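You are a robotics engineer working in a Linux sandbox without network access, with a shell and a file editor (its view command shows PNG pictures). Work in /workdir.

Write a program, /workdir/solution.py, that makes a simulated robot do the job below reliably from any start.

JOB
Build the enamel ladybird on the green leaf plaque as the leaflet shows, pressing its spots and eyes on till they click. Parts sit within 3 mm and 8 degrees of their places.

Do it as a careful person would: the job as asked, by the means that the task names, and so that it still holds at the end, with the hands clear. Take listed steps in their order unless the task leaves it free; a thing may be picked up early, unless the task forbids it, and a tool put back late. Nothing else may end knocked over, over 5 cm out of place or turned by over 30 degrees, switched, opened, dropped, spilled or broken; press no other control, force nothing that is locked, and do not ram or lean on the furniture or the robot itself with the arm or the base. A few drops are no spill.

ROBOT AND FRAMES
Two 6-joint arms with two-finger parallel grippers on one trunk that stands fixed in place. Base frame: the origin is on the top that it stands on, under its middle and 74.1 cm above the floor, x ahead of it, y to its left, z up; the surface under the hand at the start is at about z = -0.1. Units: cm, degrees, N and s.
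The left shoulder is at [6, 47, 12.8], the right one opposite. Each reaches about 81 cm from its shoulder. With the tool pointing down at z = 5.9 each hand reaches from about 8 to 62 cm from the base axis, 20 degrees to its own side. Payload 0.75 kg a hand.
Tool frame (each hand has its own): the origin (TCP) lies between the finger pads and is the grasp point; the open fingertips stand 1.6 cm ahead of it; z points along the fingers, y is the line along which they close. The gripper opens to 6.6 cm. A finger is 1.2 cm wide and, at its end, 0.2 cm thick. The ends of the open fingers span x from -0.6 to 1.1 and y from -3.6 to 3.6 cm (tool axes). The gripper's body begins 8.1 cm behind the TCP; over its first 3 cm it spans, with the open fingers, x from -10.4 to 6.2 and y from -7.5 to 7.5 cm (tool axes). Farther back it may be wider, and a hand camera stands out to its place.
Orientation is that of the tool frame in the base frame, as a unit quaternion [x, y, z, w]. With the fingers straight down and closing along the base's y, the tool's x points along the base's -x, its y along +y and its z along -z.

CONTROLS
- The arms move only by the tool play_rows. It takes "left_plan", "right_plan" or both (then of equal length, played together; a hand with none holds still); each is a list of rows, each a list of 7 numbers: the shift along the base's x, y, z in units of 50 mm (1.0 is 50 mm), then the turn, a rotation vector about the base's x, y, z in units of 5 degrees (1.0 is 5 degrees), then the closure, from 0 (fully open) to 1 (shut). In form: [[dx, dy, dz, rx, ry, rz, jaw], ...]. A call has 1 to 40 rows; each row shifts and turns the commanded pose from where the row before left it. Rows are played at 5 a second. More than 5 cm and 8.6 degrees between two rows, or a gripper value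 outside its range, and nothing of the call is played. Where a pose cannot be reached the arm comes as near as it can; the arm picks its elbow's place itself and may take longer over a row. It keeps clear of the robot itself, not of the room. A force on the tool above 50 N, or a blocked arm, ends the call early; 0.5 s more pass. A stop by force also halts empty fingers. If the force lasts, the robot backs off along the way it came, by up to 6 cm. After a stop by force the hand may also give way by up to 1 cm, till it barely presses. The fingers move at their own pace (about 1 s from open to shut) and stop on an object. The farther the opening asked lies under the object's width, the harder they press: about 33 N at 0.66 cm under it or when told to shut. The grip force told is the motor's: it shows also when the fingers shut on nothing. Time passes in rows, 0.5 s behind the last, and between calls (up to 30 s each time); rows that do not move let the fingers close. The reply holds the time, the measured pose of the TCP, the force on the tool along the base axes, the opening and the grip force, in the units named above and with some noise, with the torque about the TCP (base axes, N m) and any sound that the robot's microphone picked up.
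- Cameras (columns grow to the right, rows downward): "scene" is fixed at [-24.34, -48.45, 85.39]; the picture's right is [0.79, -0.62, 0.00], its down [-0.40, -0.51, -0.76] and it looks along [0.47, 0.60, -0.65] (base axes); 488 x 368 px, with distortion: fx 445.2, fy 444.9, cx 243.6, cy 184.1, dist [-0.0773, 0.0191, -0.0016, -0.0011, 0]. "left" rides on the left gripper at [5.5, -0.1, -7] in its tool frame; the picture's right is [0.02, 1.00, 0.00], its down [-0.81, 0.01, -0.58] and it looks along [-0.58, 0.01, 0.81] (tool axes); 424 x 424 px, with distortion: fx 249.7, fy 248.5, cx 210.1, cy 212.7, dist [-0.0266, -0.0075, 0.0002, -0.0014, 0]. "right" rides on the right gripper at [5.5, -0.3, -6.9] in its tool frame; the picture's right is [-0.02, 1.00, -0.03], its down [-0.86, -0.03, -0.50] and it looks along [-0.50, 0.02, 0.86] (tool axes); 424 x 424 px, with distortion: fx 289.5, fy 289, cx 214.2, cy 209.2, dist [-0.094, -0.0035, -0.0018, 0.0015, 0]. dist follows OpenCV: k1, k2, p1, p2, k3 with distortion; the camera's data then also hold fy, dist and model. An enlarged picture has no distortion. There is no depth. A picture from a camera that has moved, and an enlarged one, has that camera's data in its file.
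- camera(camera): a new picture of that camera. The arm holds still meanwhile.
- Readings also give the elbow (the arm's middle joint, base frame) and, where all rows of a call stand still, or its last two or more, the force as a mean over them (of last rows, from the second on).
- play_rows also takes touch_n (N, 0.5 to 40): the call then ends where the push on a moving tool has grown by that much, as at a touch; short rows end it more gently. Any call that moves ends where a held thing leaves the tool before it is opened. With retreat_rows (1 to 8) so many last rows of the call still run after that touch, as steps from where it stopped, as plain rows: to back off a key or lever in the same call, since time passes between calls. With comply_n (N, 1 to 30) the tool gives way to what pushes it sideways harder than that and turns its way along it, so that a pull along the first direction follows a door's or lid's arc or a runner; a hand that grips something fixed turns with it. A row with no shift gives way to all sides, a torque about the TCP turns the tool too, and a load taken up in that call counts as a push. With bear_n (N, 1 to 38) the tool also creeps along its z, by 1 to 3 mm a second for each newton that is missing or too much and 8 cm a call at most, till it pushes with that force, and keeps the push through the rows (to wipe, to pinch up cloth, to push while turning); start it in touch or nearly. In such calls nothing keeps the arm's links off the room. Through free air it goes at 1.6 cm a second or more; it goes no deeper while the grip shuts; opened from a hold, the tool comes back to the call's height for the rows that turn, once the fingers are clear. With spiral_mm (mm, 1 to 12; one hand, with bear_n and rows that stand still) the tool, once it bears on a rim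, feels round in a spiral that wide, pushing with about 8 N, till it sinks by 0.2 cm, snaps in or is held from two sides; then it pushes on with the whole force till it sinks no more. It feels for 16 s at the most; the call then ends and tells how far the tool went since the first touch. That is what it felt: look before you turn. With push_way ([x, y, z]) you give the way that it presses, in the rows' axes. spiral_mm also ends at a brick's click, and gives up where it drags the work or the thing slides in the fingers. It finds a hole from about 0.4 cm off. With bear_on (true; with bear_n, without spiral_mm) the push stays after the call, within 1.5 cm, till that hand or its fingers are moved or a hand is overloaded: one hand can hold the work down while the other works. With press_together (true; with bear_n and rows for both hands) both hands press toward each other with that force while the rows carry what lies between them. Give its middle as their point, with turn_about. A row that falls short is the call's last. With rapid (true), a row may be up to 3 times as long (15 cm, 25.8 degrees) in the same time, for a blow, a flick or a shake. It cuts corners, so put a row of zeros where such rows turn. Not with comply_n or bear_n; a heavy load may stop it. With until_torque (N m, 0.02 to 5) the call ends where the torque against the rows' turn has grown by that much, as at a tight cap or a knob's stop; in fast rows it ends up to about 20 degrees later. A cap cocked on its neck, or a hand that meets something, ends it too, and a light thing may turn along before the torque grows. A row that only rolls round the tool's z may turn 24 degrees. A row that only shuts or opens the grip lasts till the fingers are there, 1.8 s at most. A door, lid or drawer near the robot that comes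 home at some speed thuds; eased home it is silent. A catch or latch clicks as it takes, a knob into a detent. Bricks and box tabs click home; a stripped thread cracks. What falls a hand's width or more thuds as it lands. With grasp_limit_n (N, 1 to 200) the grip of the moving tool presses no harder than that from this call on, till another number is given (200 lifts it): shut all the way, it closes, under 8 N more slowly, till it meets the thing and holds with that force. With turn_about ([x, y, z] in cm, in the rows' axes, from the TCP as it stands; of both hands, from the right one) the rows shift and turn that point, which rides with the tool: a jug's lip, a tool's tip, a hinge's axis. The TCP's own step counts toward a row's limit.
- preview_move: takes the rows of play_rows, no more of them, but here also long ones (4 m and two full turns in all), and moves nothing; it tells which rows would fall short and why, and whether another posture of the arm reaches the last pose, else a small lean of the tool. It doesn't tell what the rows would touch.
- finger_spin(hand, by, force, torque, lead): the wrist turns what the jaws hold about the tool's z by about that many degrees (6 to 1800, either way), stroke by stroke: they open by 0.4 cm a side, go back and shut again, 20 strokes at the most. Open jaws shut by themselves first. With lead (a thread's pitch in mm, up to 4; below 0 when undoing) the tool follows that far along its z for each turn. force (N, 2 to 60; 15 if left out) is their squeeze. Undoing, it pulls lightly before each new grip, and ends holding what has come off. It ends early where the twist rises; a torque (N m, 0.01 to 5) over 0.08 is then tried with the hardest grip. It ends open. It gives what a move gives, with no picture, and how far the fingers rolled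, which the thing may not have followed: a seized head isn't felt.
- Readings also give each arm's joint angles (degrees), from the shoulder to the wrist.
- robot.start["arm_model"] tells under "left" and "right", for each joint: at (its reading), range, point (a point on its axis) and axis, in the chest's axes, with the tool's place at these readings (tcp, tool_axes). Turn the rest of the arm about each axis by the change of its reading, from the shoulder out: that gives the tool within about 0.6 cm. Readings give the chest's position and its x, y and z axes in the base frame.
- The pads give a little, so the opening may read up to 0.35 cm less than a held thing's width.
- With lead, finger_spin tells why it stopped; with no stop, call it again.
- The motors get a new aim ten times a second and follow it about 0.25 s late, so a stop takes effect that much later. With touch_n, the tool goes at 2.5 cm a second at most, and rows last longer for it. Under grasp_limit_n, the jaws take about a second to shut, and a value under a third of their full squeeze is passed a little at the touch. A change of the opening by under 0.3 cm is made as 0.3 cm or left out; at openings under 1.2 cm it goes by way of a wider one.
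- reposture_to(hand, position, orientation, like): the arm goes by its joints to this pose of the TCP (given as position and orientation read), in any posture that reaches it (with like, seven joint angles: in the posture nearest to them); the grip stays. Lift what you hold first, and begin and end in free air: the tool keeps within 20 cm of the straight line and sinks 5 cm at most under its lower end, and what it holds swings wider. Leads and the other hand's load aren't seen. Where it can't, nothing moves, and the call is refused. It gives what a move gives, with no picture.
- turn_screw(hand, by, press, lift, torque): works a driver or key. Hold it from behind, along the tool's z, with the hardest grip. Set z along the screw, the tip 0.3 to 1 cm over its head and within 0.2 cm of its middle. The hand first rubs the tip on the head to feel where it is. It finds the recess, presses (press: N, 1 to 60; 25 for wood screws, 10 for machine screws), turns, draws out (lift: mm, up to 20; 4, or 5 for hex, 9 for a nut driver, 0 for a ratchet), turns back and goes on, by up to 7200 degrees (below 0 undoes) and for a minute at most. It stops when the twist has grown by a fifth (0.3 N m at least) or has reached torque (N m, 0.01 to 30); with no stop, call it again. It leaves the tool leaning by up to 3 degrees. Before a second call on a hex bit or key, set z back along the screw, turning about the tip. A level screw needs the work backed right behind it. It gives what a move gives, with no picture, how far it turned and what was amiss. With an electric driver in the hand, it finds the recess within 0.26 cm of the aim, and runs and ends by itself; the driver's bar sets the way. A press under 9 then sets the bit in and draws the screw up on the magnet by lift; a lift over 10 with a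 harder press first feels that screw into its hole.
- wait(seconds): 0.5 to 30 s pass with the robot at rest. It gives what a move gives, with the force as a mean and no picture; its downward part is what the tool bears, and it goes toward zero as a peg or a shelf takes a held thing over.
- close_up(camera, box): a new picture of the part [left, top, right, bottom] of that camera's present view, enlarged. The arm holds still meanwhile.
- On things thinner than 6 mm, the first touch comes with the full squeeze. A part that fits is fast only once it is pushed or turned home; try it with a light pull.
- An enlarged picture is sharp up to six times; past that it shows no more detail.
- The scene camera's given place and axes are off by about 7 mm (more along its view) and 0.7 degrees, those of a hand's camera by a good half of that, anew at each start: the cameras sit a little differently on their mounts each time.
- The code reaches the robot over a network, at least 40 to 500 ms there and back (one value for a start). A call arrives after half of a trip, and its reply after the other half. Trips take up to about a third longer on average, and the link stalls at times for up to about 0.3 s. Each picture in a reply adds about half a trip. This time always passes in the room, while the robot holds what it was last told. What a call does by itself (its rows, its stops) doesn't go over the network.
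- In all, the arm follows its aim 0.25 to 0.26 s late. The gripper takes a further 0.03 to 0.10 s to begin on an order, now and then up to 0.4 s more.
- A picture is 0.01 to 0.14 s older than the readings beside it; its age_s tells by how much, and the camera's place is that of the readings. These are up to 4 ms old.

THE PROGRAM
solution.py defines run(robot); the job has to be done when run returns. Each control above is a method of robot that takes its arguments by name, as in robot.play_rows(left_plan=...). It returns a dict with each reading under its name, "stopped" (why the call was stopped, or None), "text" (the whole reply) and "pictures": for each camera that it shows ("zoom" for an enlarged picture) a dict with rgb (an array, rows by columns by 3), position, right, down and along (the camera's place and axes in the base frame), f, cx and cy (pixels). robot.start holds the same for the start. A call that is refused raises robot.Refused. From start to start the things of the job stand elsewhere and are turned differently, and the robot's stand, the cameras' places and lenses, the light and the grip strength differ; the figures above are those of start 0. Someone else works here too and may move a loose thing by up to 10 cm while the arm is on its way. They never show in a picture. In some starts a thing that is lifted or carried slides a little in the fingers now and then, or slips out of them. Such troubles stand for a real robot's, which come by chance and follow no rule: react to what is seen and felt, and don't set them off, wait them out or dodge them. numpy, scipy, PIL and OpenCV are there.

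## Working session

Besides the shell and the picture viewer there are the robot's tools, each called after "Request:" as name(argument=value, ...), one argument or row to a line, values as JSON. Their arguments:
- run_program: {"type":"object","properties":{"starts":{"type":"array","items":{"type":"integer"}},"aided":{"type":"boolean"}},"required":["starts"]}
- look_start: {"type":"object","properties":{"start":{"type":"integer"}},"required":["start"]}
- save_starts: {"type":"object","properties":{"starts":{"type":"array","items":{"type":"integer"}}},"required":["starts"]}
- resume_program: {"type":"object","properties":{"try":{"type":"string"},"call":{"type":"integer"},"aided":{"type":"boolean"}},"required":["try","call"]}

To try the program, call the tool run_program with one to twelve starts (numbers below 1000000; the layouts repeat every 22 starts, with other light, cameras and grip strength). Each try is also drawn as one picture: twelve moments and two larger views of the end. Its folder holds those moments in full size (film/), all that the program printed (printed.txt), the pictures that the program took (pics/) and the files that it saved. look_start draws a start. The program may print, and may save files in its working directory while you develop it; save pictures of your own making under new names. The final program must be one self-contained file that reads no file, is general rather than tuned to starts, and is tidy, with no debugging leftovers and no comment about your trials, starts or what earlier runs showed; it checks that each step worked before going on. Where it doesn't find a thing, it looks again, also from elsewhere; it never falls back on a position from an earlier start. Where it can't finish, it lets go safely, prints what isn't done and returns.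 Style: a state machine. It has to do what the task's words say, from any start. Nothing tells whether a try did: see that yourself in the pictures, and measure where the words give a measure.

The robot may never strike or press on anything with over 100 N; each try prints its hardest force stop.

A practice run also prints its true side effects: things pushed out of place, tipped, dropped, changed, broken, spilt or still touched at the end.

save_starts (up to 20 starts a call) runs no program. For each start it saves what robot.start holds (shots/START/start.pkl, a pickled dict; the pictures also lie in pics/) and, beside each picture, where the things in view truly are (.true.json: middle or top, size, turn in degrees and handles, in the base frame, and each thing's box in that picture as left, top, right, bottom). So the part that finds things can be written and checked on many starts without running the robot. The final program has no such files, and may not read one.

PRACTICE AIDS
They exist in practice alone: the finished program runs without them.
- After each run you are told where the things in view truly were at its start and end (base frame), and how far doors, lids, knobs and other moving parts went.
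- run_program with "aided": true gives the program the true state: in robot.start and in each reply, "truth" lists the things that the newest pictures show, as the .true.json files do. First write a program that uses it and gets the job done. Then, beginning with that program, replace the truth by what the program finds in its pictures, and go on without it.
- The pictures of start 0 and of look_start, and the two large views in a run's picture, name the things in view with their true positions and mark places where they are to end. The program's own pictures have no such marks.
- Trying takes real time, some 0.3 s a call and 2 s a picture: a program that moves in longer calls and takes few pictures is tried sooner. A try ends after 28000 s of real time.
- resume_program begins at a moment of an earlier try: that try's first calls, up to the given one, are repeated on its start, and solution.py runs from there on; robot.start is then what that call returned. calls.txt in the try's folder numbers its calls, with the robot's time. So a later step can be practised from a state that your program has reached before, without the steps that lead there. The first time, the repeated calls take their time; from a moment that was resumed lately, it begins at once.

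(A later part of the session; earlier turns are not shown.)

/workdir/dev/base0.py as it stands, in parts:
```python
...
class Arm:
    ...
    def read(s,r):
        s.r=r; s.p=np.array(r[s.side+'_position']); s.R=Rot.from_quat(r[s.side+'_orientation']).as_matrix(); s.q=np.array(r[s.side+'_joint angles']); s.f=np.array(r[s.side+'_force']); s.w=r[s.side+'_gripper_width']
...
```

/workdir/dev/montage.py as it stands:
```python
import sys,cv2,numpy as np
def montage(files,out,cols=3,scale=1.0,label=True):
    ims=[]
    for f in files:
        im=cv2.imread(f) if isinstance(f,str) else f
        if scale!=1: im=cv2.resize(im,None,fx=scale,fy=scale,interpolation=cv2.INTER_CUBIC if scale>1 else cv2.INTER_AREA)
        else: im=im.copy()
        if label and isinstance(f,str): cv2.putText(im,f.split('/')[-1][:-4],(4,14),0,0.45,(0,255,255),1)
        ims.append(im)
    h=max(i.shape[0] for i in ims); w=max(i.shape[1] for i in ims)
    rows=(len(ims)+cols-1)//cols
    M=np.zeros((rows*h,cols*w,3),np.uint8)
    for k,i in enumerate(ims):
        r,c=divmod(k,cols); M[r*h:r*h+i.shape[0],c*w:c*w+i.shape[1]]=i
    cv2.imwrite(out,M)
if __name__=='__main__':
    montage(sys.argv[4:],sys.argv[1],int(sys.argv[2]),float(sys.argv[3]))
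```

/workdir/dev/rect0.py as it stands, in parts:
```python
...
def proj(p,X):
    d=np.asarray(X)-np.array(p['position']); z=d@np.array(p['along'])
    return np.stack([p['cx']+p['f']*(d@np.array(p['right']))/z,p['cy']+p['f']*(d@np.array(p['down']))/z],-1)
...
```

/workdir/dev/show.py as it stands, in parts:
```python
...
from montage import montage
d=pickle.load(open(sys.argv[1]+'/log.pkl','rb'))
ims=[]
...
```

View /workdir/view/m.png

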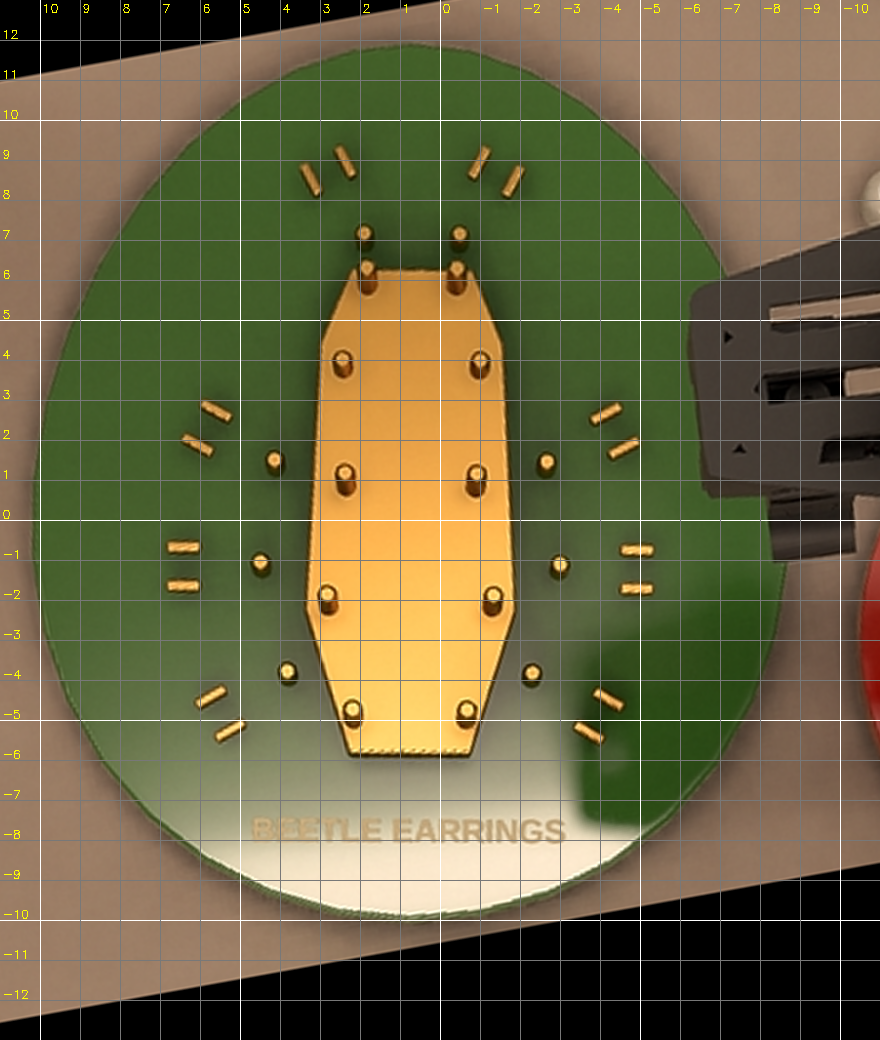

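```bash
cd /workdir; mkdir -p src; cat > src/10_geometry.py <<'EOF'
import cv2
import numpy as np
from scipy.optimize import least_squares
from scipy.spatial import ConvexHull
from scipy.spatial.transform import Rotation


# ---------------------------------------------------------------- poses (cm, degrees)

def rot(vector):
    """Rotation matrix of a rotation vector."""
    return cv2.Rodrigues(np.radians(np.asarray(vector, float)))[0]


def rotvec(matrix):
    return Rotation.from_matrix(matrix).as_rotvec(degrees=True)


def pose(position=(0, 0, 0), turn=(0, 0, 0)):
    """4 x 4 transform; turn is a rotation vector or a matrix."""
    t = np.eye(4)
    t[:3, :3] = turn if np.ndim(turn) == 2 else rot(turn)
    t[:3, 3] = position
    return t


def flat(x, y, z, yaw):
    return pose((x, y, z), (0, 0, yaw))


def inv(t):
    return np.linalg.inv(t)


def apply(t, points):
    return np.asarray(points, float) @ t[:3, :3].T + t[:3, 3]


def scaling(size):
    return np.diag([size, size, size, 1.0])


def yaw_of(t):
    return np.degrees(np.arctan2(t[1, 0] - t[0, 1], t[0, 0] + t[1, 1]))


def tilt_of(t):
    return np.degrees(np.arccos(np.clip(t[2, 2], -1, 1)))


def wrap(angle):
    return (angle + 180) % 360 - 180


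def norm(vector):
    return np.linalg.norm(vector, axis=-1)


def circle(x, y, radius, count=24):
    a = np.arange(count) * 2 * np.pi / count
    return np.c_[x + radius * np.cos(a), y + radius * np.sin(a)]


def level(outline, z):
    return np.c_[outline, np.full(len(outline), z)]


# ---------------------------------------------------------------- solids

class Solid:
    """A convex body, with the rims of its holes or marks as closed lines."""

    def __init__(self, points, rims=()):
        self.points = np.vstack([points, *rims])
        hull = ConvexHull(points)
        self.planes = np.unique(hull.equations.round(5), axis=0)
        self.centre = (points.max(0) + points.min(0)) / 2
        self.radius = norm(points - self.centre).max()
        ends, faces = [], []
        for i, others in enumerate(hull.neighbors):
            for k, j in enumerate(others):
                if i < j and hull.equations[i, :3] @ hull.equations[j, :3] < 0.99999:
                    ends.append(np.delete(hull.simplices[i], k))
                    faces.append(hull.equations[[i, j]])
        sharp = [a[:3] @ b[:3] < 0.45 for a, b in faces]
        first = len(points)
        for rim in rims:
            face = self.planes[np.argmax(self.planes @ np.append(rim.mean(0), 1))]
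            for k in range(len(rim)):
                ends.append((first + k, first + (k + 1) % len(rim)))
                faces.append((face, face))
                sharp.append(True)
            first += len(rim)
        self.ends, self.faces, self.sharp = np.array(ends), np.array(faces), np.array(sharp)

    def edges(self, eye):
        """Index pairs of the outline and the sharp edges that face the eye."""
        facing = (self.faces @ np.append(eye, 1) > 0).sum(1)
        return self.ends[(facing == 1) | ((facing == 2) & self.sharp)]

    def hides(self, points, eye, margin):
        """Which of the points this body, grown by the margin, hides from the eye."""
        rays = eye - points
        off = norm(np.cross(self.centre - points, rays)) / norm(rays)
        near = np.flatnonzero(off < self.radius + 2 * abs(margin))
        height = points[near] @ self.planes[:, :3].T + self.planes[:, 3] - margin
        slope = rays[near] @ self.planes[:, :3].T + 1e-12
        cut = -height / slope
        enter = np.where(slope < 0, cut, 0).max(1, initial=0)
        leave = np.where(slope > 0, cut, 1).min(1, initial=1)
        hidden = np.zeros(len(points), bool)
        hidden[near] = enter < leave
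        return hidden

    def distance(self, points):
        """About how far the points lie outside the body."""
        return (points @ self.planes[:, :3].T + self.planes[:, 3]).max(1)


def inset(outline, by):
    """A convex outline moved inward."""
    along = np.roll(outline, -1, 0) - outline
    normal = along[:, ::-1] * [-1, 1] / norm(along)[:, None]
    normal *= np.sign(normal[0] @ (outline.mean(0) - outline[0]))
    before = np.roll(normal, 1, 0)
    return outline + by * (normal + before) / (1 + (normal * before).sum(1))[:, None]


def prism(outline, low, high, bevel=0.0, rims=()):
    outline = np.asarray(outline, float)
    layers = [level(outline, low), level(outline, high - bevel)]
    if bevel:
        layers.append(level(inset(outline, bevel), high))
    return Solid(np.vstack(layers), rims)


def lathe(x, y, profile, count=24, rims=()):
    """A turned body from (radius, z) pairs."""
    return Solid(np.vstack([level(circle(x, y, r, count), z) for r, z in profile]), rims)


def box(x0, x1, y0, y1):
    return np.array([(x0, y0), (x1, y0), (x1, y1), (x0, y1)], float)


def mirrored(half):
    return np.vstack([half, np.multiply(half, [1, -1])[::-1]])

EOF
cat > src/30_vision.py <<'EOF'

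# ---------------------------------------------------------------- fitting solids to pictures

class Picture:
    """An undistorted picture; points are given in its camera's frame."""

    def __init__(self, data):
        self.rgb = np.asarray(data["rgb"])
        self.f = float(data["f"])
        self.middle = np.array([data["cx"], data["cy"]], float) - 0.5
        self.shape = np.array(self.rgb.shape[1::-1])
        axes = np.column_stack([data["right"], data["down"], data["along"]])
        self.told = pose(data["position"], Rotation.from_matrix(axes).as_matrix())
        self.tone = cv2.GaussianBlur(np.sqrt(self.rgb.astype(np.float32) + 40) * 22, (0, 0), 0.7)

    def project(self, points):
        return self.middle + self.f * points[..., :2] / np.maximum(points[..., 2:], 0.1)

    def ray(self, pixels):
        xy = (np.asarray(pixels, float) - self.middle) / self.f
        return np.concatenate([xy, np.ones_like(xy[..., :1])], -1)

    def shows(self, pixels, margin=3):
        return ((pixels > margin) & (pixels < self.shape - 1 - margin)).all(-1)

    def sample(self, pixels, image=None):
        image = self.tone if image is None else image
        return cv2.remap(image, pixels.astype(np.float32), None, cv2.INTER_LINEAR,
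                         borderMode=cv2.BORDER_REPLICATE)

    def edges_near(self, pixels, normals, reach):
        """Offsets and strengths of the colour steps along each normal."""
        steps = np.arange(-reach - 2, reach + 3)
        line = pixels[:, None] + steps[:, None] * normals[:, None]
        side = (normals[:, ::-1] * [1, -1])[:, None]
        strips = [self.sample(line + k * side) for k in (-2, -1, 0, 1, 2)]
        mean = sum(strips) / 5
        across = norm(mean[:, 2:] - mean[:, :-2])
        along = norm(strips[4] - strips[0])[:, 2:-2] / 2
        left, peak, right = across[:, :-2], across[:, 1:-1], across[:, 2:]
        found = (peak > left) & (peak >= right) & (peak > 1.3 * along)
        shift = 0.5 * (right - left) / np.maximum(2 * peak - left - right, 1e-3)
        strength = np.where(found, np.maximum(peak - EDGE_NOISE, 0), 0)
        return steps[2:-2] + np.clip(shift, -0.5, 0.5), strength


EDGE_NOISE = 2.5


def outline_samples(solids, placed, picture, screens=(), spacing=5.0):
    """Points on the visible edges of the solids (their frame), and the edges' ways.

    placed takes the solids into the camera's frame; screens are (solids, placed,
    margin) of other things that may stand in the way.
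    """
    eye = inv(placed)[:3, 3]
    ends = np.vstack([solid.points[solid.edges(eye)] for solid in solids])
    seen = apply(placed, ends)
    pixels = picture.project(seen)
    length = np.minimum(norm(pixels[:, 1] - pixels[:, 0]), 1500) * (seen[..., 2].min(1) > 1)
    length *= (pixels.max(1) > 0).all(1) & (pixels.min(1) < picture.shape).all(1)
    total = np.cumsum(length)
    marks = np.arange(spacing / 2, total[-1], spacing)
    edge = np.searchsorted(total, marks)
    ways = ends[edge, 0] - ends[edge, 1]
    points = ends[edge, 1] + ways * ((total[edge] - marks) / length[edge])[:, None]
    keep = picture.shows(picture.project(apply(placed, points)))
    points, ways = points[keep], ways[keep]
    for bodies, where, margin in [(solids, placed, -0.004), *screens]:
        back = inv(where)
        local = apply(back @ placed, points)
        keep = ~np.any([body.hides(local, back[:3, 3], margin) for body in bodies], 0)
        points, ways = points[keep], ways[keep]
    return points, ways / norm(ways)[:, None]


def outline_pixels(points, ways, placed, picture):
    pixels = picture.project(apply(placed, points))
    along = picture.project(apply(placed, points + 0.01 * ways)) - pixels
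    return pixels, along[:, ::-1] * [1, -1] / (norm(along)[:, None] + 1e-9)


def best_shift(picture, pixels, normals, reach):
    """The shift in the picture, within reach, that lays an outline best on its edges."""
    shrink = max(1.0, reach / 24)
    tone = cv2.resize(picture.tone, None, fx=1 / shrink, fy=1 / shrink, interpolation=cv2.INTER_AREA)
    gx, gy = cv2.Sobel(tone, -1, 1, 0) / 4, cv2.Sobel(tone, -1, 0, 1) / 4
    whole = (gx * gx + gy * gy).sum(2) + 1e-6
    r = int(np.ceil(reach / shrink))
    cells = np.round((pixels + 0.5) / shrink - 0.5).astype(int).clip(0, np.array(whole.shape[::-1]) - 1)
    bins = np.round(np.arctan2(normals[:, 1], normals[:, 0]) / np.pi * 12).astype(int) % 12
    score = np.zeros((2 * r + 1, 2 * r + 1))
    for k in np.unique(bins):
        part = ((gx * np.cos(k * np.pi / 12) + gy * np.sin(k * np.pi / 12)) ** 2).sum(2)
        answer = (part / whole) ** 4 * part / (part + 100)
        answer = np.pad(cv2.GaussianBlur(answer, (0, 0), 1.0), r)
        for u, v in cells[bins == k]:
            score += answer[v:v + 2 * r + 1, u:u + 2 * r + 1]
    grid = np.mgrid[-r:r + 1, -r:r + 1]
    score *= 1 - 0.15 * (grid ** 2).sum(0) / r ** 2
    v, u = np.unravel_index(score.argmax(), score.shape)
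    return np.array([u - r, v - r]) * shrink


class Fit:
    """Moves solids till their edges lie on those of one or more pictures.

    place(x) gives, for each picture, the solids' transform into its camera's frame.
    x starts at zero and is expected within spread. slack is how far off (cm) the
    solids may be at first. support tells what share of their edges was found.
    """

    def __init__(self, solids, pictures, place, spread, screens=None, slack=0.0, blur=0.12):
        self.solids, self.pictures, self.place = solids, pictures, place
        self.screens = screens or [()] * len(pictures)
        self.spread = np.asarray(spread, float)
        self.x = np.zeros(len(self.spread))
        self.information = np.diag(self.spread ** -2)
        self.support, self.count = 0.0, 0
        if slack:
            self._slide(slack)
        for width in (blur, blur / 2.5, 0):
            self._settle(width)

    def _samples(self):
        """For each picture: it, the outline's pixels, normals, pixels per cm and Jacobian."""
        steps = self.spread * 1e-3
        nudged = [self.place(self.x + step) for step in np.diag(steps)]
        for k, (picture, placed) in enumerate(zip(self.pictures, self.place(self.x))):
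            points, ways = outline_samples(self.solids, placed, picture, self.screens[k])
            if len(points) < 60:
                points, ways = outline_samples(self.solids, placed, picture, self.screens[k], 2.0)
            if len(points) < 6:
                continue
            pixels, normals = outline_pixels(points, ways, placed, picture)
            moved = [picture.project(apply(other[k], points)) - pixels for other in nudged]
            zoom = picture.f / np.median(apply(placed, points)[:, 2])
            yield picture, pixels, normals, zoom, np.stack(moved, -1) / steps

    def _solve(self, rows, values, weights):
        prior = self.spread ** -2
        self.information = (rows.T * weights) @ rows + np.diag(prior)
        return np.linalg.solve(self.information, (rows.T * weights) @ values - prior * self.x)

    def _slide(self, slack):
        for picture, pixels, normals, zoom, jacobian in self._samples():
            shift = best_shift(picture, pixels, normals, slack * zoom)
            rows = jacobian.reshape(-1, len(self.x))
            self.x = self.x + self._solve(rows, np.tile(shift, len(pixels)), 4 / len(pixels))
            return

    def _settle(self, width):
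        found = []
        for picture, pixels, normals, zoom, jacobian in self._samples():
            sigma = max(width * zoom, 1.2)
            offsets, strength = picture.edges_near(pixels, normals, int(2.5 * sigma + 2))
            found.append((np.einsum("nk,nkp->np", normals, jacobian), offsets,
                          strength / (strength + 12), sigma))
        if not found:
            self.support, self.count = 0.0, 0
            return
        rows = np.vstack([item[0] for item in found])
        step = np.zeros(len(self.x))
        for narrow in (1, 1, 0.85, 0.7, 0.6, 0.5, 0.5, 0.5):
            values, weights, hits = [], [], []
            for own, offsets, trust, sigma in found:
                sigma = max(sigma * narrow, 0.8)
                miss = offsets - (own @ step)[:, None]
                pull = trust * np.exp(-0.5 * (miss / sigma) ** 2)
                total = pull.sum(1)
                values.append((pull * offsets).sum(1) / (total + 1e-9))
                weights.append(total / (total + 0.25) / sigma ** 2 * 0.3)
                hits.append(((trust > 0.1) & (abs(miss) < 1.5)).any(1))
            step = self._solve(rows, np.concatenate(values), np.concatenate(weights))
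        self.x = self.x + step
        self.count = len(rows)
        self.support = np.concatenate(hits).mean()

EOF
cat > dev/lib.py <<'EOF'
import glob,sys,pickle,time
sys.path.insert(0,'/workdir/dev')
for _f in sorted(glob.glob('/workdir/src/*.py')):
    exec(compile(open(_f).read(),_f,'exec'))
from montage import montage
np.set_printoptions(precision=3,suppress=True,linewidth=170)
def draw(pic,items,scale=1,text=''):
    im=cv2.resize(pic.rgb[:,:,::-1],None,fx=scale,fy=scale,interpolation=cv2.INTER_CUBIC).copy()
    cols=[(255,0,255),(255,255,0),(0,255,255),(0,0,255)]
    for k,it in enumerate(items):
        solids,placed=it[:2]
        pts,w=outline_samples(solids,placed,pic,it[2] if len(it)>2 else (),spacing=4/scale)
        for u in pic.project(apply(placed,pts)):
            u=np.round((u+.5)*scale-.5).astype(int); im[u[1],u[0]]=cols[k%4]
    if text: cv2.putText(im,text,(4,14),0,0.45,(0,255,255),1)
    return im
def load(run):
    return pickle.load(open(glob.glob(f'/workdir/runs/{run:03d}_*')[0]+'/log.pkl','rb'))
EOF
cat > dev/shapefit.py <<'EOF'
# joint fit of shape parameters and per-group poses
from lib import *
import lib
class Raw:
    def __init__(s,points,rims=()): s.points=np.vstack([points,*rims])
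def raw(build,P):
    old=lib.Solid; lib.Solid=Raw
    try: return np.vstack([s.points for s in build(P)])
    finally: lib.Solid=old
def samples(solids,placed,pic,screens=(),spacing=4):
    eye=inv(placed)[:3,3]; off=np.cumsum([0]+[len(s.points) for s in solids]); V=np.vstack([s.points for s in solids])
    E=np.vstack([s.edges(eye)+o for s,o in zip(solids,off)]); ends=V[E]
    seen=apply(placed,ends); px=pic.project(seen)
    L=np.minimum(norm(px[:,1]-px[:,0]),1500)*(seen[...,2].min(1)>1); tot=np.cumsum(L); m=np.arange(spacing/2,tot[-1],spacing); e=np.searchsorted(tot,m)
    t=((tot[e]-m)/L[e])[:,None]; E=E[e]; pts=V[E[:,1]]*(1-t)+V[E[:,0]]*t
    keep=pic.shows(pic.project(apply(placed,pts)),6)
    keep&=~np.any([b.hides(pts,eye,-0.004) for b in solids],0)
    for bodies,where,mg in screens:
        back=inv(where); keep&=~np.any([b.hides(apply(back@placed,pts),back[:3,3],mg) for b in bodies],0)
    return E[keep],t[keep]
def shapefit(build,P,free,groups,sigmas=(6,4,3,2,1.5,1.2,1,1),psig=0.15,pose_sig=(1,1,1,3,3,3),verbose=True):
    """groups: list of dict(placed=4x4, pics=[...])"""
    P=dict(P); n=len(free)
    for sg in sigmas:
        solids=build(P); V=raw(build,P)
        dV=np.stack([(raw(build,{**P,k:P[k]+1e-4})-V)/1e-4 for k in free],-1)
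        H=np.zeros((n+6*len(groups),)*2); b=np.zeros(len(H)); res=[]
        for gi,g in enumerate(groups):
            T=g['placed']
            for pic in g['pics']:
                E,t=samples(solids,T,pic,g.get('screens',()))
                if len(E)<3: continue
                pts=V[E[:,1]]*(1-t)+V[E[:,0]]*t; ways=V[E[:,0]]-V[E[:,1]]; ways/=norm(ways)[:,None]
                px,nr=outline_pixels(pts,ways,T,pic)
                G=np.stack([((pic.project(apply(T,pts+1e-4*e))-px)*nr).sum(1)/1e-4 for e in np.eye(3)],-1)
                J=np.zeros((len(E),len(H)))
                J[:,:n]=np.einsum('nk,nkp->np',G,dV[E[:,1]]*(1-t[...,None])+dV[E[:,0]]*t[...,None])
                J[:,n+6*gi:n+6*gi+3]=G; J[:,n+6*gi+3:n+6*gi+6]=np.cross(pts,G)*np.pi/180
                o,s=pic.edges_near(px,nr,int(3*sg+1)); tr=s/(s+12)
                pull=tr*np.exp(-.5*(o/sg)**2); tot=pull.sum(1); v=(pull*o).sum(1)/(tot+1e-9); w=tot/(tot+.25)/sg**2
                H+=(J.T*w)@J; b+=(J.T*w)@v; res.append(np.c_[v,w*sg**2])
        pr=np.r_[[ (psig*(20 if k.endswith('_a') else 1))**-2 for k in free],np.tile(np.array(pose_sig,float)**-2,len(groups))]
        d=np.linalg.solve(H+np.diag(pr),b)*1.3
        for i,k in enumerate(free): P[k]+=d[i]
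        for gi,g in enumerate(groups):
            e=d[n+6*gi:n+6*gi+6]; g['placed']=g['placed']@pose(e[:3],e[3:])
        res=np.vstack(res)
        if verbose: print(sg,len(res),'w',res[:,1].mean().round(3),'rms',np.sqrt((res[:,0]**2*res[:,1]).sum()/res[:,1].sum()).round(3),'step',abs(d[:n]).max().round(3))
    return P
EOF
cat > dev/fit_plaque.py <<'EOF'
from shapefit import *
P=dict(a=11,b=9.4,e=0.14,e2=0.0,top=0.6,bev=0.08,bt=1.5,bb=0.03,b0x=5.0,b0y=1.5,b1x=3.15,b1y=2.25,b2x=-3.4,b2y=2.55,b3x=-6.95,b3y=1.5,
 l0x=5.9,l0y=1.2,l0_a=25,l1x=0.3,l1y=3.4,l1_a=65,l2x=-2.3,l2y=3.75,l2_a=90,l3x=-5.0,l3y=3.05,l3_a=120,lh=1.45,
 g0=1.55,g1=2.35,gf0=1.55,gf1=2.35,gi=0.38,go=0.6,gh=1.0,r=0.24,rt=0.14,ch=0.2,
 p0x=4.6,p0y=1.12,p0h=3.1,p1x=2.55,p1y=1.72,p1h=2.4,p2x=-.45,p2y=1.65,p2h=3.1,p3x=-3.45,p3y=2.08,p3h=3.1,p4x=-6.3,p4y=1.43,p4h=3.1)
N=int(sys.argv[1]) if len(sys.argv)>1 else 40
def build(P):
    t=np.arange(N)*2*np.pi/N
    S=[prism(np.c_[P['a']*np.cos(t),P['b']*np.sin(t)*(1-P['e']*np.cos(t)+P['e2']*np.cos(t)**2)],0,P['top'],P['bev']),
       prism(mirrored([(P[f'b{i}x'],P[f'b{i}y']) for i in range(4)]),P['top'],P['bt'])]
    pin=lambda x,y,lo,hi: lathe(x,y,[(P['r'],lo),(P['r'],hi-P['ch']),(P['rt'],hi)],16)
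    for sg in (1,-1):
        for i in range(4):
            x,y,a=P[f'l{i}x'],sg*P[f'l{i}y'],sg*P[f'l{i}_a']
            S.append(pin(x,y,P['top'],P['lh']))
            g='gf' if i==0 else 'g'
            for s2 in (1,-1):
                o=apply(flat(x,y,0,a),level(box(P[g+'0'],P[g+'1'],s2*P['gi'],s2*P['go']),0))[:,:2]
                S.append(prism(o,P['top'],P['gh']))
        for i in range(5): S.append(pin(P[f'p{i}x'],sg*P[f'p{i}y'],P['bt'],P[f'p{i}h']))
    return S
s=25.6/22
W=flat(26.7,13.7,-0.6,3)@scaling(s)
d=load(6)['log']; groups=[]; S=build(P)
for tag in ('top','s0','s1','s2','s3','s4'):
    pics=[Picture(p) for p in d if p['tag'].split('_')[0]==tag]
    T=inv(pics[0].told)@W
    t0=time.time()
    f=Fit(S,pics[:1],lambda x:[pose(x[:3],x[3:])@T],[1,1,1,3,3,3],slack=3,blur=0.5)
    print(tag,f.x,f.support,f.count,time.time()-t0)
    groups.append(dict(placed=f.place(f.x)[0],pics=pics,T=T))
P=shapefit(build,P,[k for k in P if k!='a'],groups,sigmas=(6,6,5,4,3,3,2,2,1.5,1.5,1.2,1,1,1,1))
print({k:round(float(v),3) for k,v in P.items()})
for g in groups:
    D=g['placed']@inv(g['T']); print(D[:3,3],rotvec(D[:3,:3]))
S=build(P)
pickle.dump((P,[g['placed'] for g in groups]),open('dev/plaque.pkl','wb'))
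montage([draw(groups[g]['pics'][i],[(S,groups[g]['placed'])],1.5) for g,i in ((0,5),(0,6),(2,1),(3,1),(3,5),(3,8))],'view/m.png',3)
EOF
python3 dev/fit_plaque.py
```

```text
top [ 0.512 -0.119  0.69   1.722 -1.879 -1.701] 0.8294243070362474 469 0.06942176818847656
s0 [ 0.634 -0.515  0.942  1.943  1.015 -0.454] 0.8498896247240618 453 0.06732630729675293
s1 [ 0.384 -0.001  1.067 -2.124  0.82  -1.519] 0.7562642369020501 439 0.07653284072875977
s2 [ 0.769 -0.074  0.781 -2.343  2.062 -0.031] 0.7008797653958945 341 0.10217571258544922
s3 [ 0.266 -0.087  0.766  1.029 -0.446 -2.762] 0.7799607072691552 509 0.05500292778015137
s4 [0.426 0.156 1.096 2.503 1.217 0.804] 0.812375249500998 501 0.062212467193603516
6 17521 w 0.727 rms 2.939 step 1.902
6 17021 w 0.769 rms 1.88 step 0.806
5 16976 w 0.757 rms 1.525 step 0.281
4 17066 w 0.743 rms 1.252 step 0.193
3 17178 w 0.722 rms 1.013 step 0.04
3 17303 w 0.724 rms 0.955 step 0.068
2 17342 w 0.692 rms 0.815 step 0.04
2 17396 w 0.693 rms 0.789 step 0.021
1.5 17453 w 0.663 rms 0.739 step 0.052
1.5 16267 w 0.667 rms 0.728 step 0.042
1.2 16266 w 0.639 rms 0.692 step 0.088
1 16275 w 0.613 rms 0.651 step 0.055
1 16300 w 0.615 rms 0.641 step 0.047
1 16312 w 0.614 rms 0.639 step 0.041
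1 16312 w 0.614 rms 0.635 step 0.02
{'a': 11.0, 'b': 9.468, 'e': 0.1, 'e2': 0.0, 'top': 0.761, 'bev': 0.029, 'bt': 1.669, 'bb': 0.03, 'b0x': 5.065, 'b0y': 1.514, 'b1x': 3.211, 'b1y': 2.275, 'b2x': -3.456, 'b2y': 2.587, 'b3x': -6.955, 'b3y': 1.478, 'l0x': 5.976, 'l0y': 1.187, 'l0_a': 27.751, 'l1x': 0.329, 'l1y': 3.393, 'l1_a': 62.049, 'l2x': -2.216, 'l2y': 3.728, 'l2_a': 89.986, 'l3x': -4.934, 'l3y': 3.05, 'l3_a': 120.25, 'lh': 1.58, 'g0': 1.556, 'g1': 2.354, 'gf0': 1.549, 'gf1': 2.366, 'gi': 0.372, 'go': 0.596, 'gh': 1.1, 'r': 0.25, 'rt': 0.172, 'ch': 0.118, 'p0x': 4.662, 'p0y': 1.104, 'p0h': 3.132, 'p1x': 2.579, 'p1y': 1.696, 'p1h': 2.536, 'p2x': -0.352, 'p2y': 1.61, 'p2h': 3.127, 'p3x': -3.321, 'p3y': 2.034, 'p3h': 3.131, 'p4x': -6.125, 'p4y': 1.398, 'p4h': 3.13}
[ 0.498 -0.059  0.964] [ 2.398 -1.966 -1.666]
[ 0.583 -0.25   1.075] [ 3.032  1.096 -0.35 ]
[ 0.214 -0.189  1.19 ] [-2.101  1.059 -1.585]
[ 0.539 -0.027  1.183] [-1.774  2.065  0.468]
[ 0.224 -0.347  0.961] [ 1.005 -0.586 -2.937]
[ 0.412 -0.076  1.311] [2.528 1.381 1.06 ]
```

View /workdir/view/m.png

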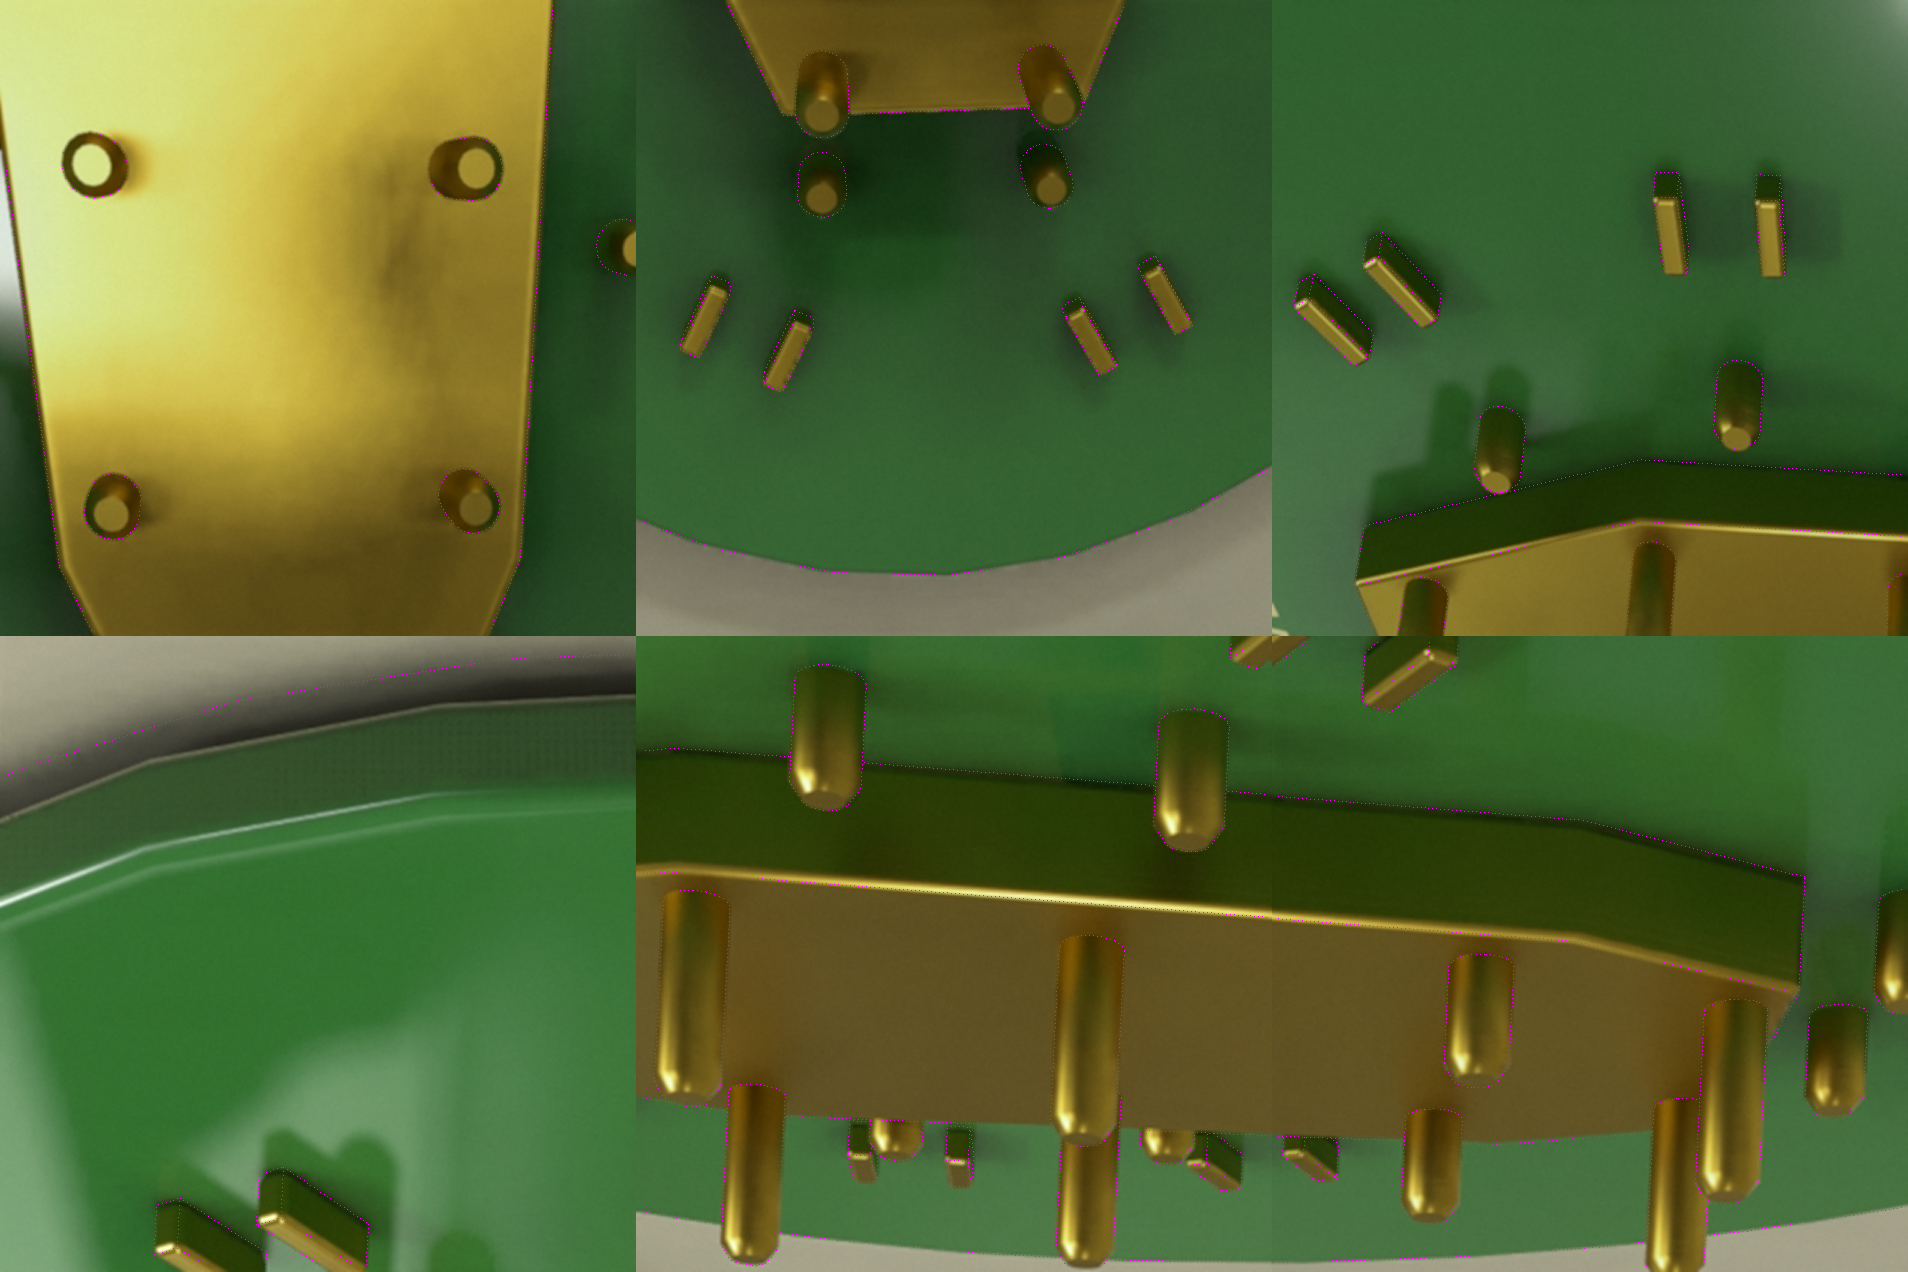

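```bash
cd /workdir; python3 - <<'EOF'
s=open('dev/fit_plaque.py').read()
a=s.index("P=dict("); b=s.index("N=int")
s=s[:a]+"""P={'a': 11.0, 'b': 9.468, 'e': 0.1, 'e2': 0.0,'lo':0.15, 'top': 0.7, 'bev': 0.06, 'bt': 1.6, 'b0x': 5.065, 'b0y': 1.514, 'b1x': 3.211, 'b1y': 2.275, 'b2x': -3.456, 'b2y': 2.587, 'b3x': -6.955, 'b3y': 1.478, 'l0x': 5.976, 'l0y': 1.187, 'l0_a': 27.751, 'l1x': 0.329, 'l1y': 3.393, 'l1_a': 62.049, 'l2x': -2.216, 'l2y': 3.728, 'l2_a': 89.986, 'l3x': -4.934, 'l3y': 3.05, 'l3_a': 120.25, 'lh': 1.55, 'g0': 1.556, 'g1': 2.354, 'gf0': 1.549, 'gf1': 2.366, 'gi': 0.372, 'go': 0.596, 'gh': 1.05, 'r': 0.25, 'rt': 0.15, 'ch': 0.2, 'p0x': 4.662, 'p0y': 1.104, 'p0h': 3.1, 'p1x': 2.579, 'p1y': 1.696, 'p1h': 2.45, 'p2x': -0.352, 'p2y': 1.61, 'p2h': 3.1, 'p3x': -3.321, 'p3y': 2.034, 'p3h': 3.1, 'p4x': -6.125, 'p4y': 1.398, 'p4h': 3.1}
"""+s[b:]
s=s.replace("],0,P['top'],P['bev'])","],P['lo'],P['top'],P['bev'])").replace("(P['rt'],hi)],16)","(P['rt'],hi)],24,[level(circle(x,y,P['rt'],24),hi)])").replace("if k!='a'","if k not in ('a','top')")
open('dev/fit_plaque.py','w').write(s)
EOF
for n in 36 48 40; do python3 dev/fit_plaque.py $n | tail -8 | head -2; done
cat > dev/rect1.py <<'EOF'
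from lib import *
d=load(6)['log']; ims=[]; s=25.6/22
tr={'left wing case':(22.1,-15.1,-87+90),'right wing case':(13.9,-4.0,-65+90),'ladybird collar':(36.5,-6.4,-99+90),'ladybird head':(32.5,-19.3,-120+90),'f':(30.8,28.9,4),'l':(37.9,38.5,10)}
for n,(x,y,a) in tr.items():
    pic=Picture([p for p in d if p['tag']==n+'top_full'][0])
    k=40; u,v=np.meshgrid(np.arange(-5*k,5*k),np.arange(-6*k,6*k))
    X=np.stack([-v/k,-u/k,0*u+0.9],-1)
    o=pic.sample(pic.project(apply(inv(pic.told)@flat(x,y,-.6,a)@scaling(s),X)),pic.rgb)[:,:,::-1].copy()
    for i in range(-5,6):
        cv2.line(o,(0,6*k-i*k),(22*k,6*k-i*k),(255,255,255) if i%5==0 else (120,120,120),1)
        cv2.line(o,(5*k-i*k,0),(5*k-i*k,26*k),(255,255,255) if i%5==0 else (120,120,120),1)
    ims.append(o)
montage(ims,'view/m.png',3)
EOF
python3 dev/rect1.py
```

```text
1 17971 w 0.618 rms 0.6 step 0.022
{'a': 11.0, 'b': 9.473, 'e': 0.101, 'e2': 0.0, 'lo': -0.063, 'top': 0.7, 'bev': 0.028, 'bt': 1.607, 'b0x': 5.064, 'b0y': 1.514, 'b1x': 3.209, 'b1y': 2.277, 'b2x': -3.455, 'b2y': 2.589, 'b3x': -6.955, 'b3y': 1.478, 'l0x': 5.977, 'l0y': 1.188, 'l0_a': 27.782, 'l1x': 0.33, 'l1y': 3.394, 'l1_a': 62.101, 'l2x': -2.216, 'l2y': 3.731, 'l2_a': 89.999, 'l3x': -4.934, 'l3y': 3.052, 'l3_a': 120.241, 'lh': 1.531, 'g0': 1.555, 'g1': 2.354, 'gf0': 1.546, 'gf1': 2.363, 'gi': 0.372, 'go': 0.596, 'gh': 1.038, 'r': 0.248, 'rt': 0.156, 'ch': 0.132, 'p0x': 4.661, 'p0y': 1.104, 'p0h': 3.077, 'p1x': 2.579, 'p1y': 1.698, 'p1h': 2.483, 'p2x': -0.352, 'p2y': 1.611, 'p2h': 3.077, 'p3x': -3.321, 'p3y': 2.035, 'p3h': 3.079, 'p4x': -6.125, 'p4y': 1.399, 'p4h': 3.076}
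1 17971 w 0.615 rms 0.617 step 0.036
{'a': 11.0, 'b': 9.472, 'e': 0.1, 'e2': 0.0, 'lo': -0.063, 'top': 0.7, 'bev': 0.03, 'bt': 1.607, 'b0x': 5.069, 'b0y': 1.516, 'b1x': 3.213, 'b1y': 2.279, 'b2x': -3.459, 'b2y': 2.591, 'b3x': -6.962, 'b3y': 1.48, 'l0x': 5.983, 'l0y': 1.189, 'l0_a': 27.776, 'l1x': 0.33, 'l1y': 3.397, 'l1_a': 62.081, 'l2x': -2.219, 'l2y': 3.734, 'l2_a': 89.973, 'l3x': -4.938, 'l3y': 3.055, 'l3_a': 120.238, 'lh': 1.532, 'g0': 1.558, 'g1': 2.356, 'gf0': 1.549, 'gf1': 2.367, 'gi': 0.372, 'go': 0.597, 'gh': 1.038, 'r': 0.249, 'rt': 0.156, 'ch': 0.132, 'p0x': 4.666, 'p0y': 1.105, 'p0h': 3.08, 'p1x': 2.582, 'p1y': 1.699, 'p1h': 2.485, 'p2x': -0.352, 'p2y': 1.613, 'p2h': 3.079, 'p3x': -3.324, 'p3y': 2.037, 'p3h': 3.082, 'p4x': -6.131, 'p4y': 1.4, 'p4h': 3.078}
1 18012 w 0.614 rms 0.622 step 0.041
{'a': 11.0, 'b': 9.471, 'e': 0.1, 'e2': 0.0, 'lo': -0.061, 'top': 0.7, 'bev': 0.03, 'bt': 1.607, 'b0x': 5.067, 'b0y': 1.515, 'b1x': 3.212, 'b1y': 2.277, 'b2x': -3.457, 'b2y': 2.589, 'b3x': -6.957, 'b3y': 1.479, 'l0x': 5.979, 'l0y': 1.188, 'l0_a': 27.77, 'l1x': 0.33, 'l1y': 3.394, 'l1_a': 62.09, 'l2x': -2.217, 'l2y': 3.732, 'l2_a': 89.987, 'l3x': -4.934, 'l3y': 3.053, 'l3_a': 120.253, 'lh': 1.531, 'g0': 1.556, 'g1': 2.355, 'gf0': 1.548, 'gf1': 2.364, 'gi': 0.372, 'go': 0.596, 'gh': 1.037, 'r': 0.248, 'rt': 0.156, 'ch': 0.13, 'p0x': 4.664, 'p0y': 1.104, 'p0h': 3.078, 'p1x': 2.581, 'p1y': 1.698, 'p1h': 2.484, 'p2x': -0.351, 'p2y': 1.612, 'p2h': 3.077, 'p3x': -3.322, 'p3y': 2.036, 'p3h': 3.079, 'p4x': -6.126, 'p4y': 1.399, 'p4h': 3.076}
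```

View /workdir/view/m.png

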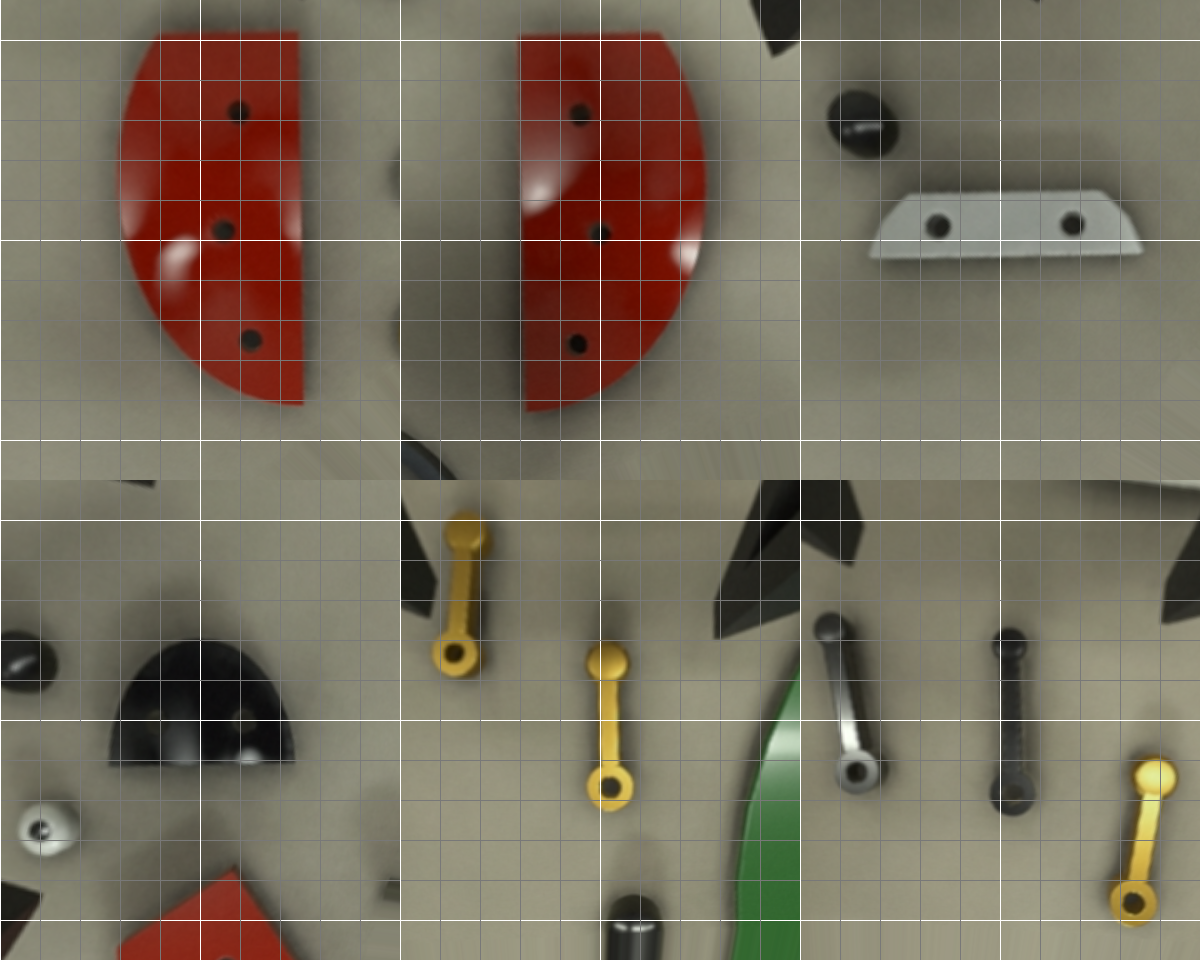

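```bash
cd /workdir; cat > dev/outl.py <<'EOF'
from lib import *
d=load(6)['log']
P,Ts=pickle.load(open('dev/plaque.pkl','rb'))
rows=[]
for tag,T in zip(('top','s0','s1','s2','s3','s4'),Ts):
    pics=[Picture(p) for p in d if p['tag'].split('_')[0]==tag]
    t=np.radians(np.arange(0,360,0.2)); o=np.arange(-0.7,0.7,0.0125)[:,None]
    X=np.stack([(11+o)*np.cos(t),(9.47+o)*np.sin(t)*(1-0.1*np.cos(t)),0*o*t+0.7],-1)
    out=np.zeros(X.shape,np.uint8)
    for pic in pics:
        u=pic.project(apply(T,X)); m=pic.shows(u,0); out[m]=pic.sample(u,pic.rgb)[m]
    out[56,::5]=(255,0,255); out[:6,::50]=255
    rows.append(out[:,:,::-1])
cv2.imwrite('view/m.png',np.vstack(rows))
EOF
python3 dev/outl.py
```

```text
(no output)
```

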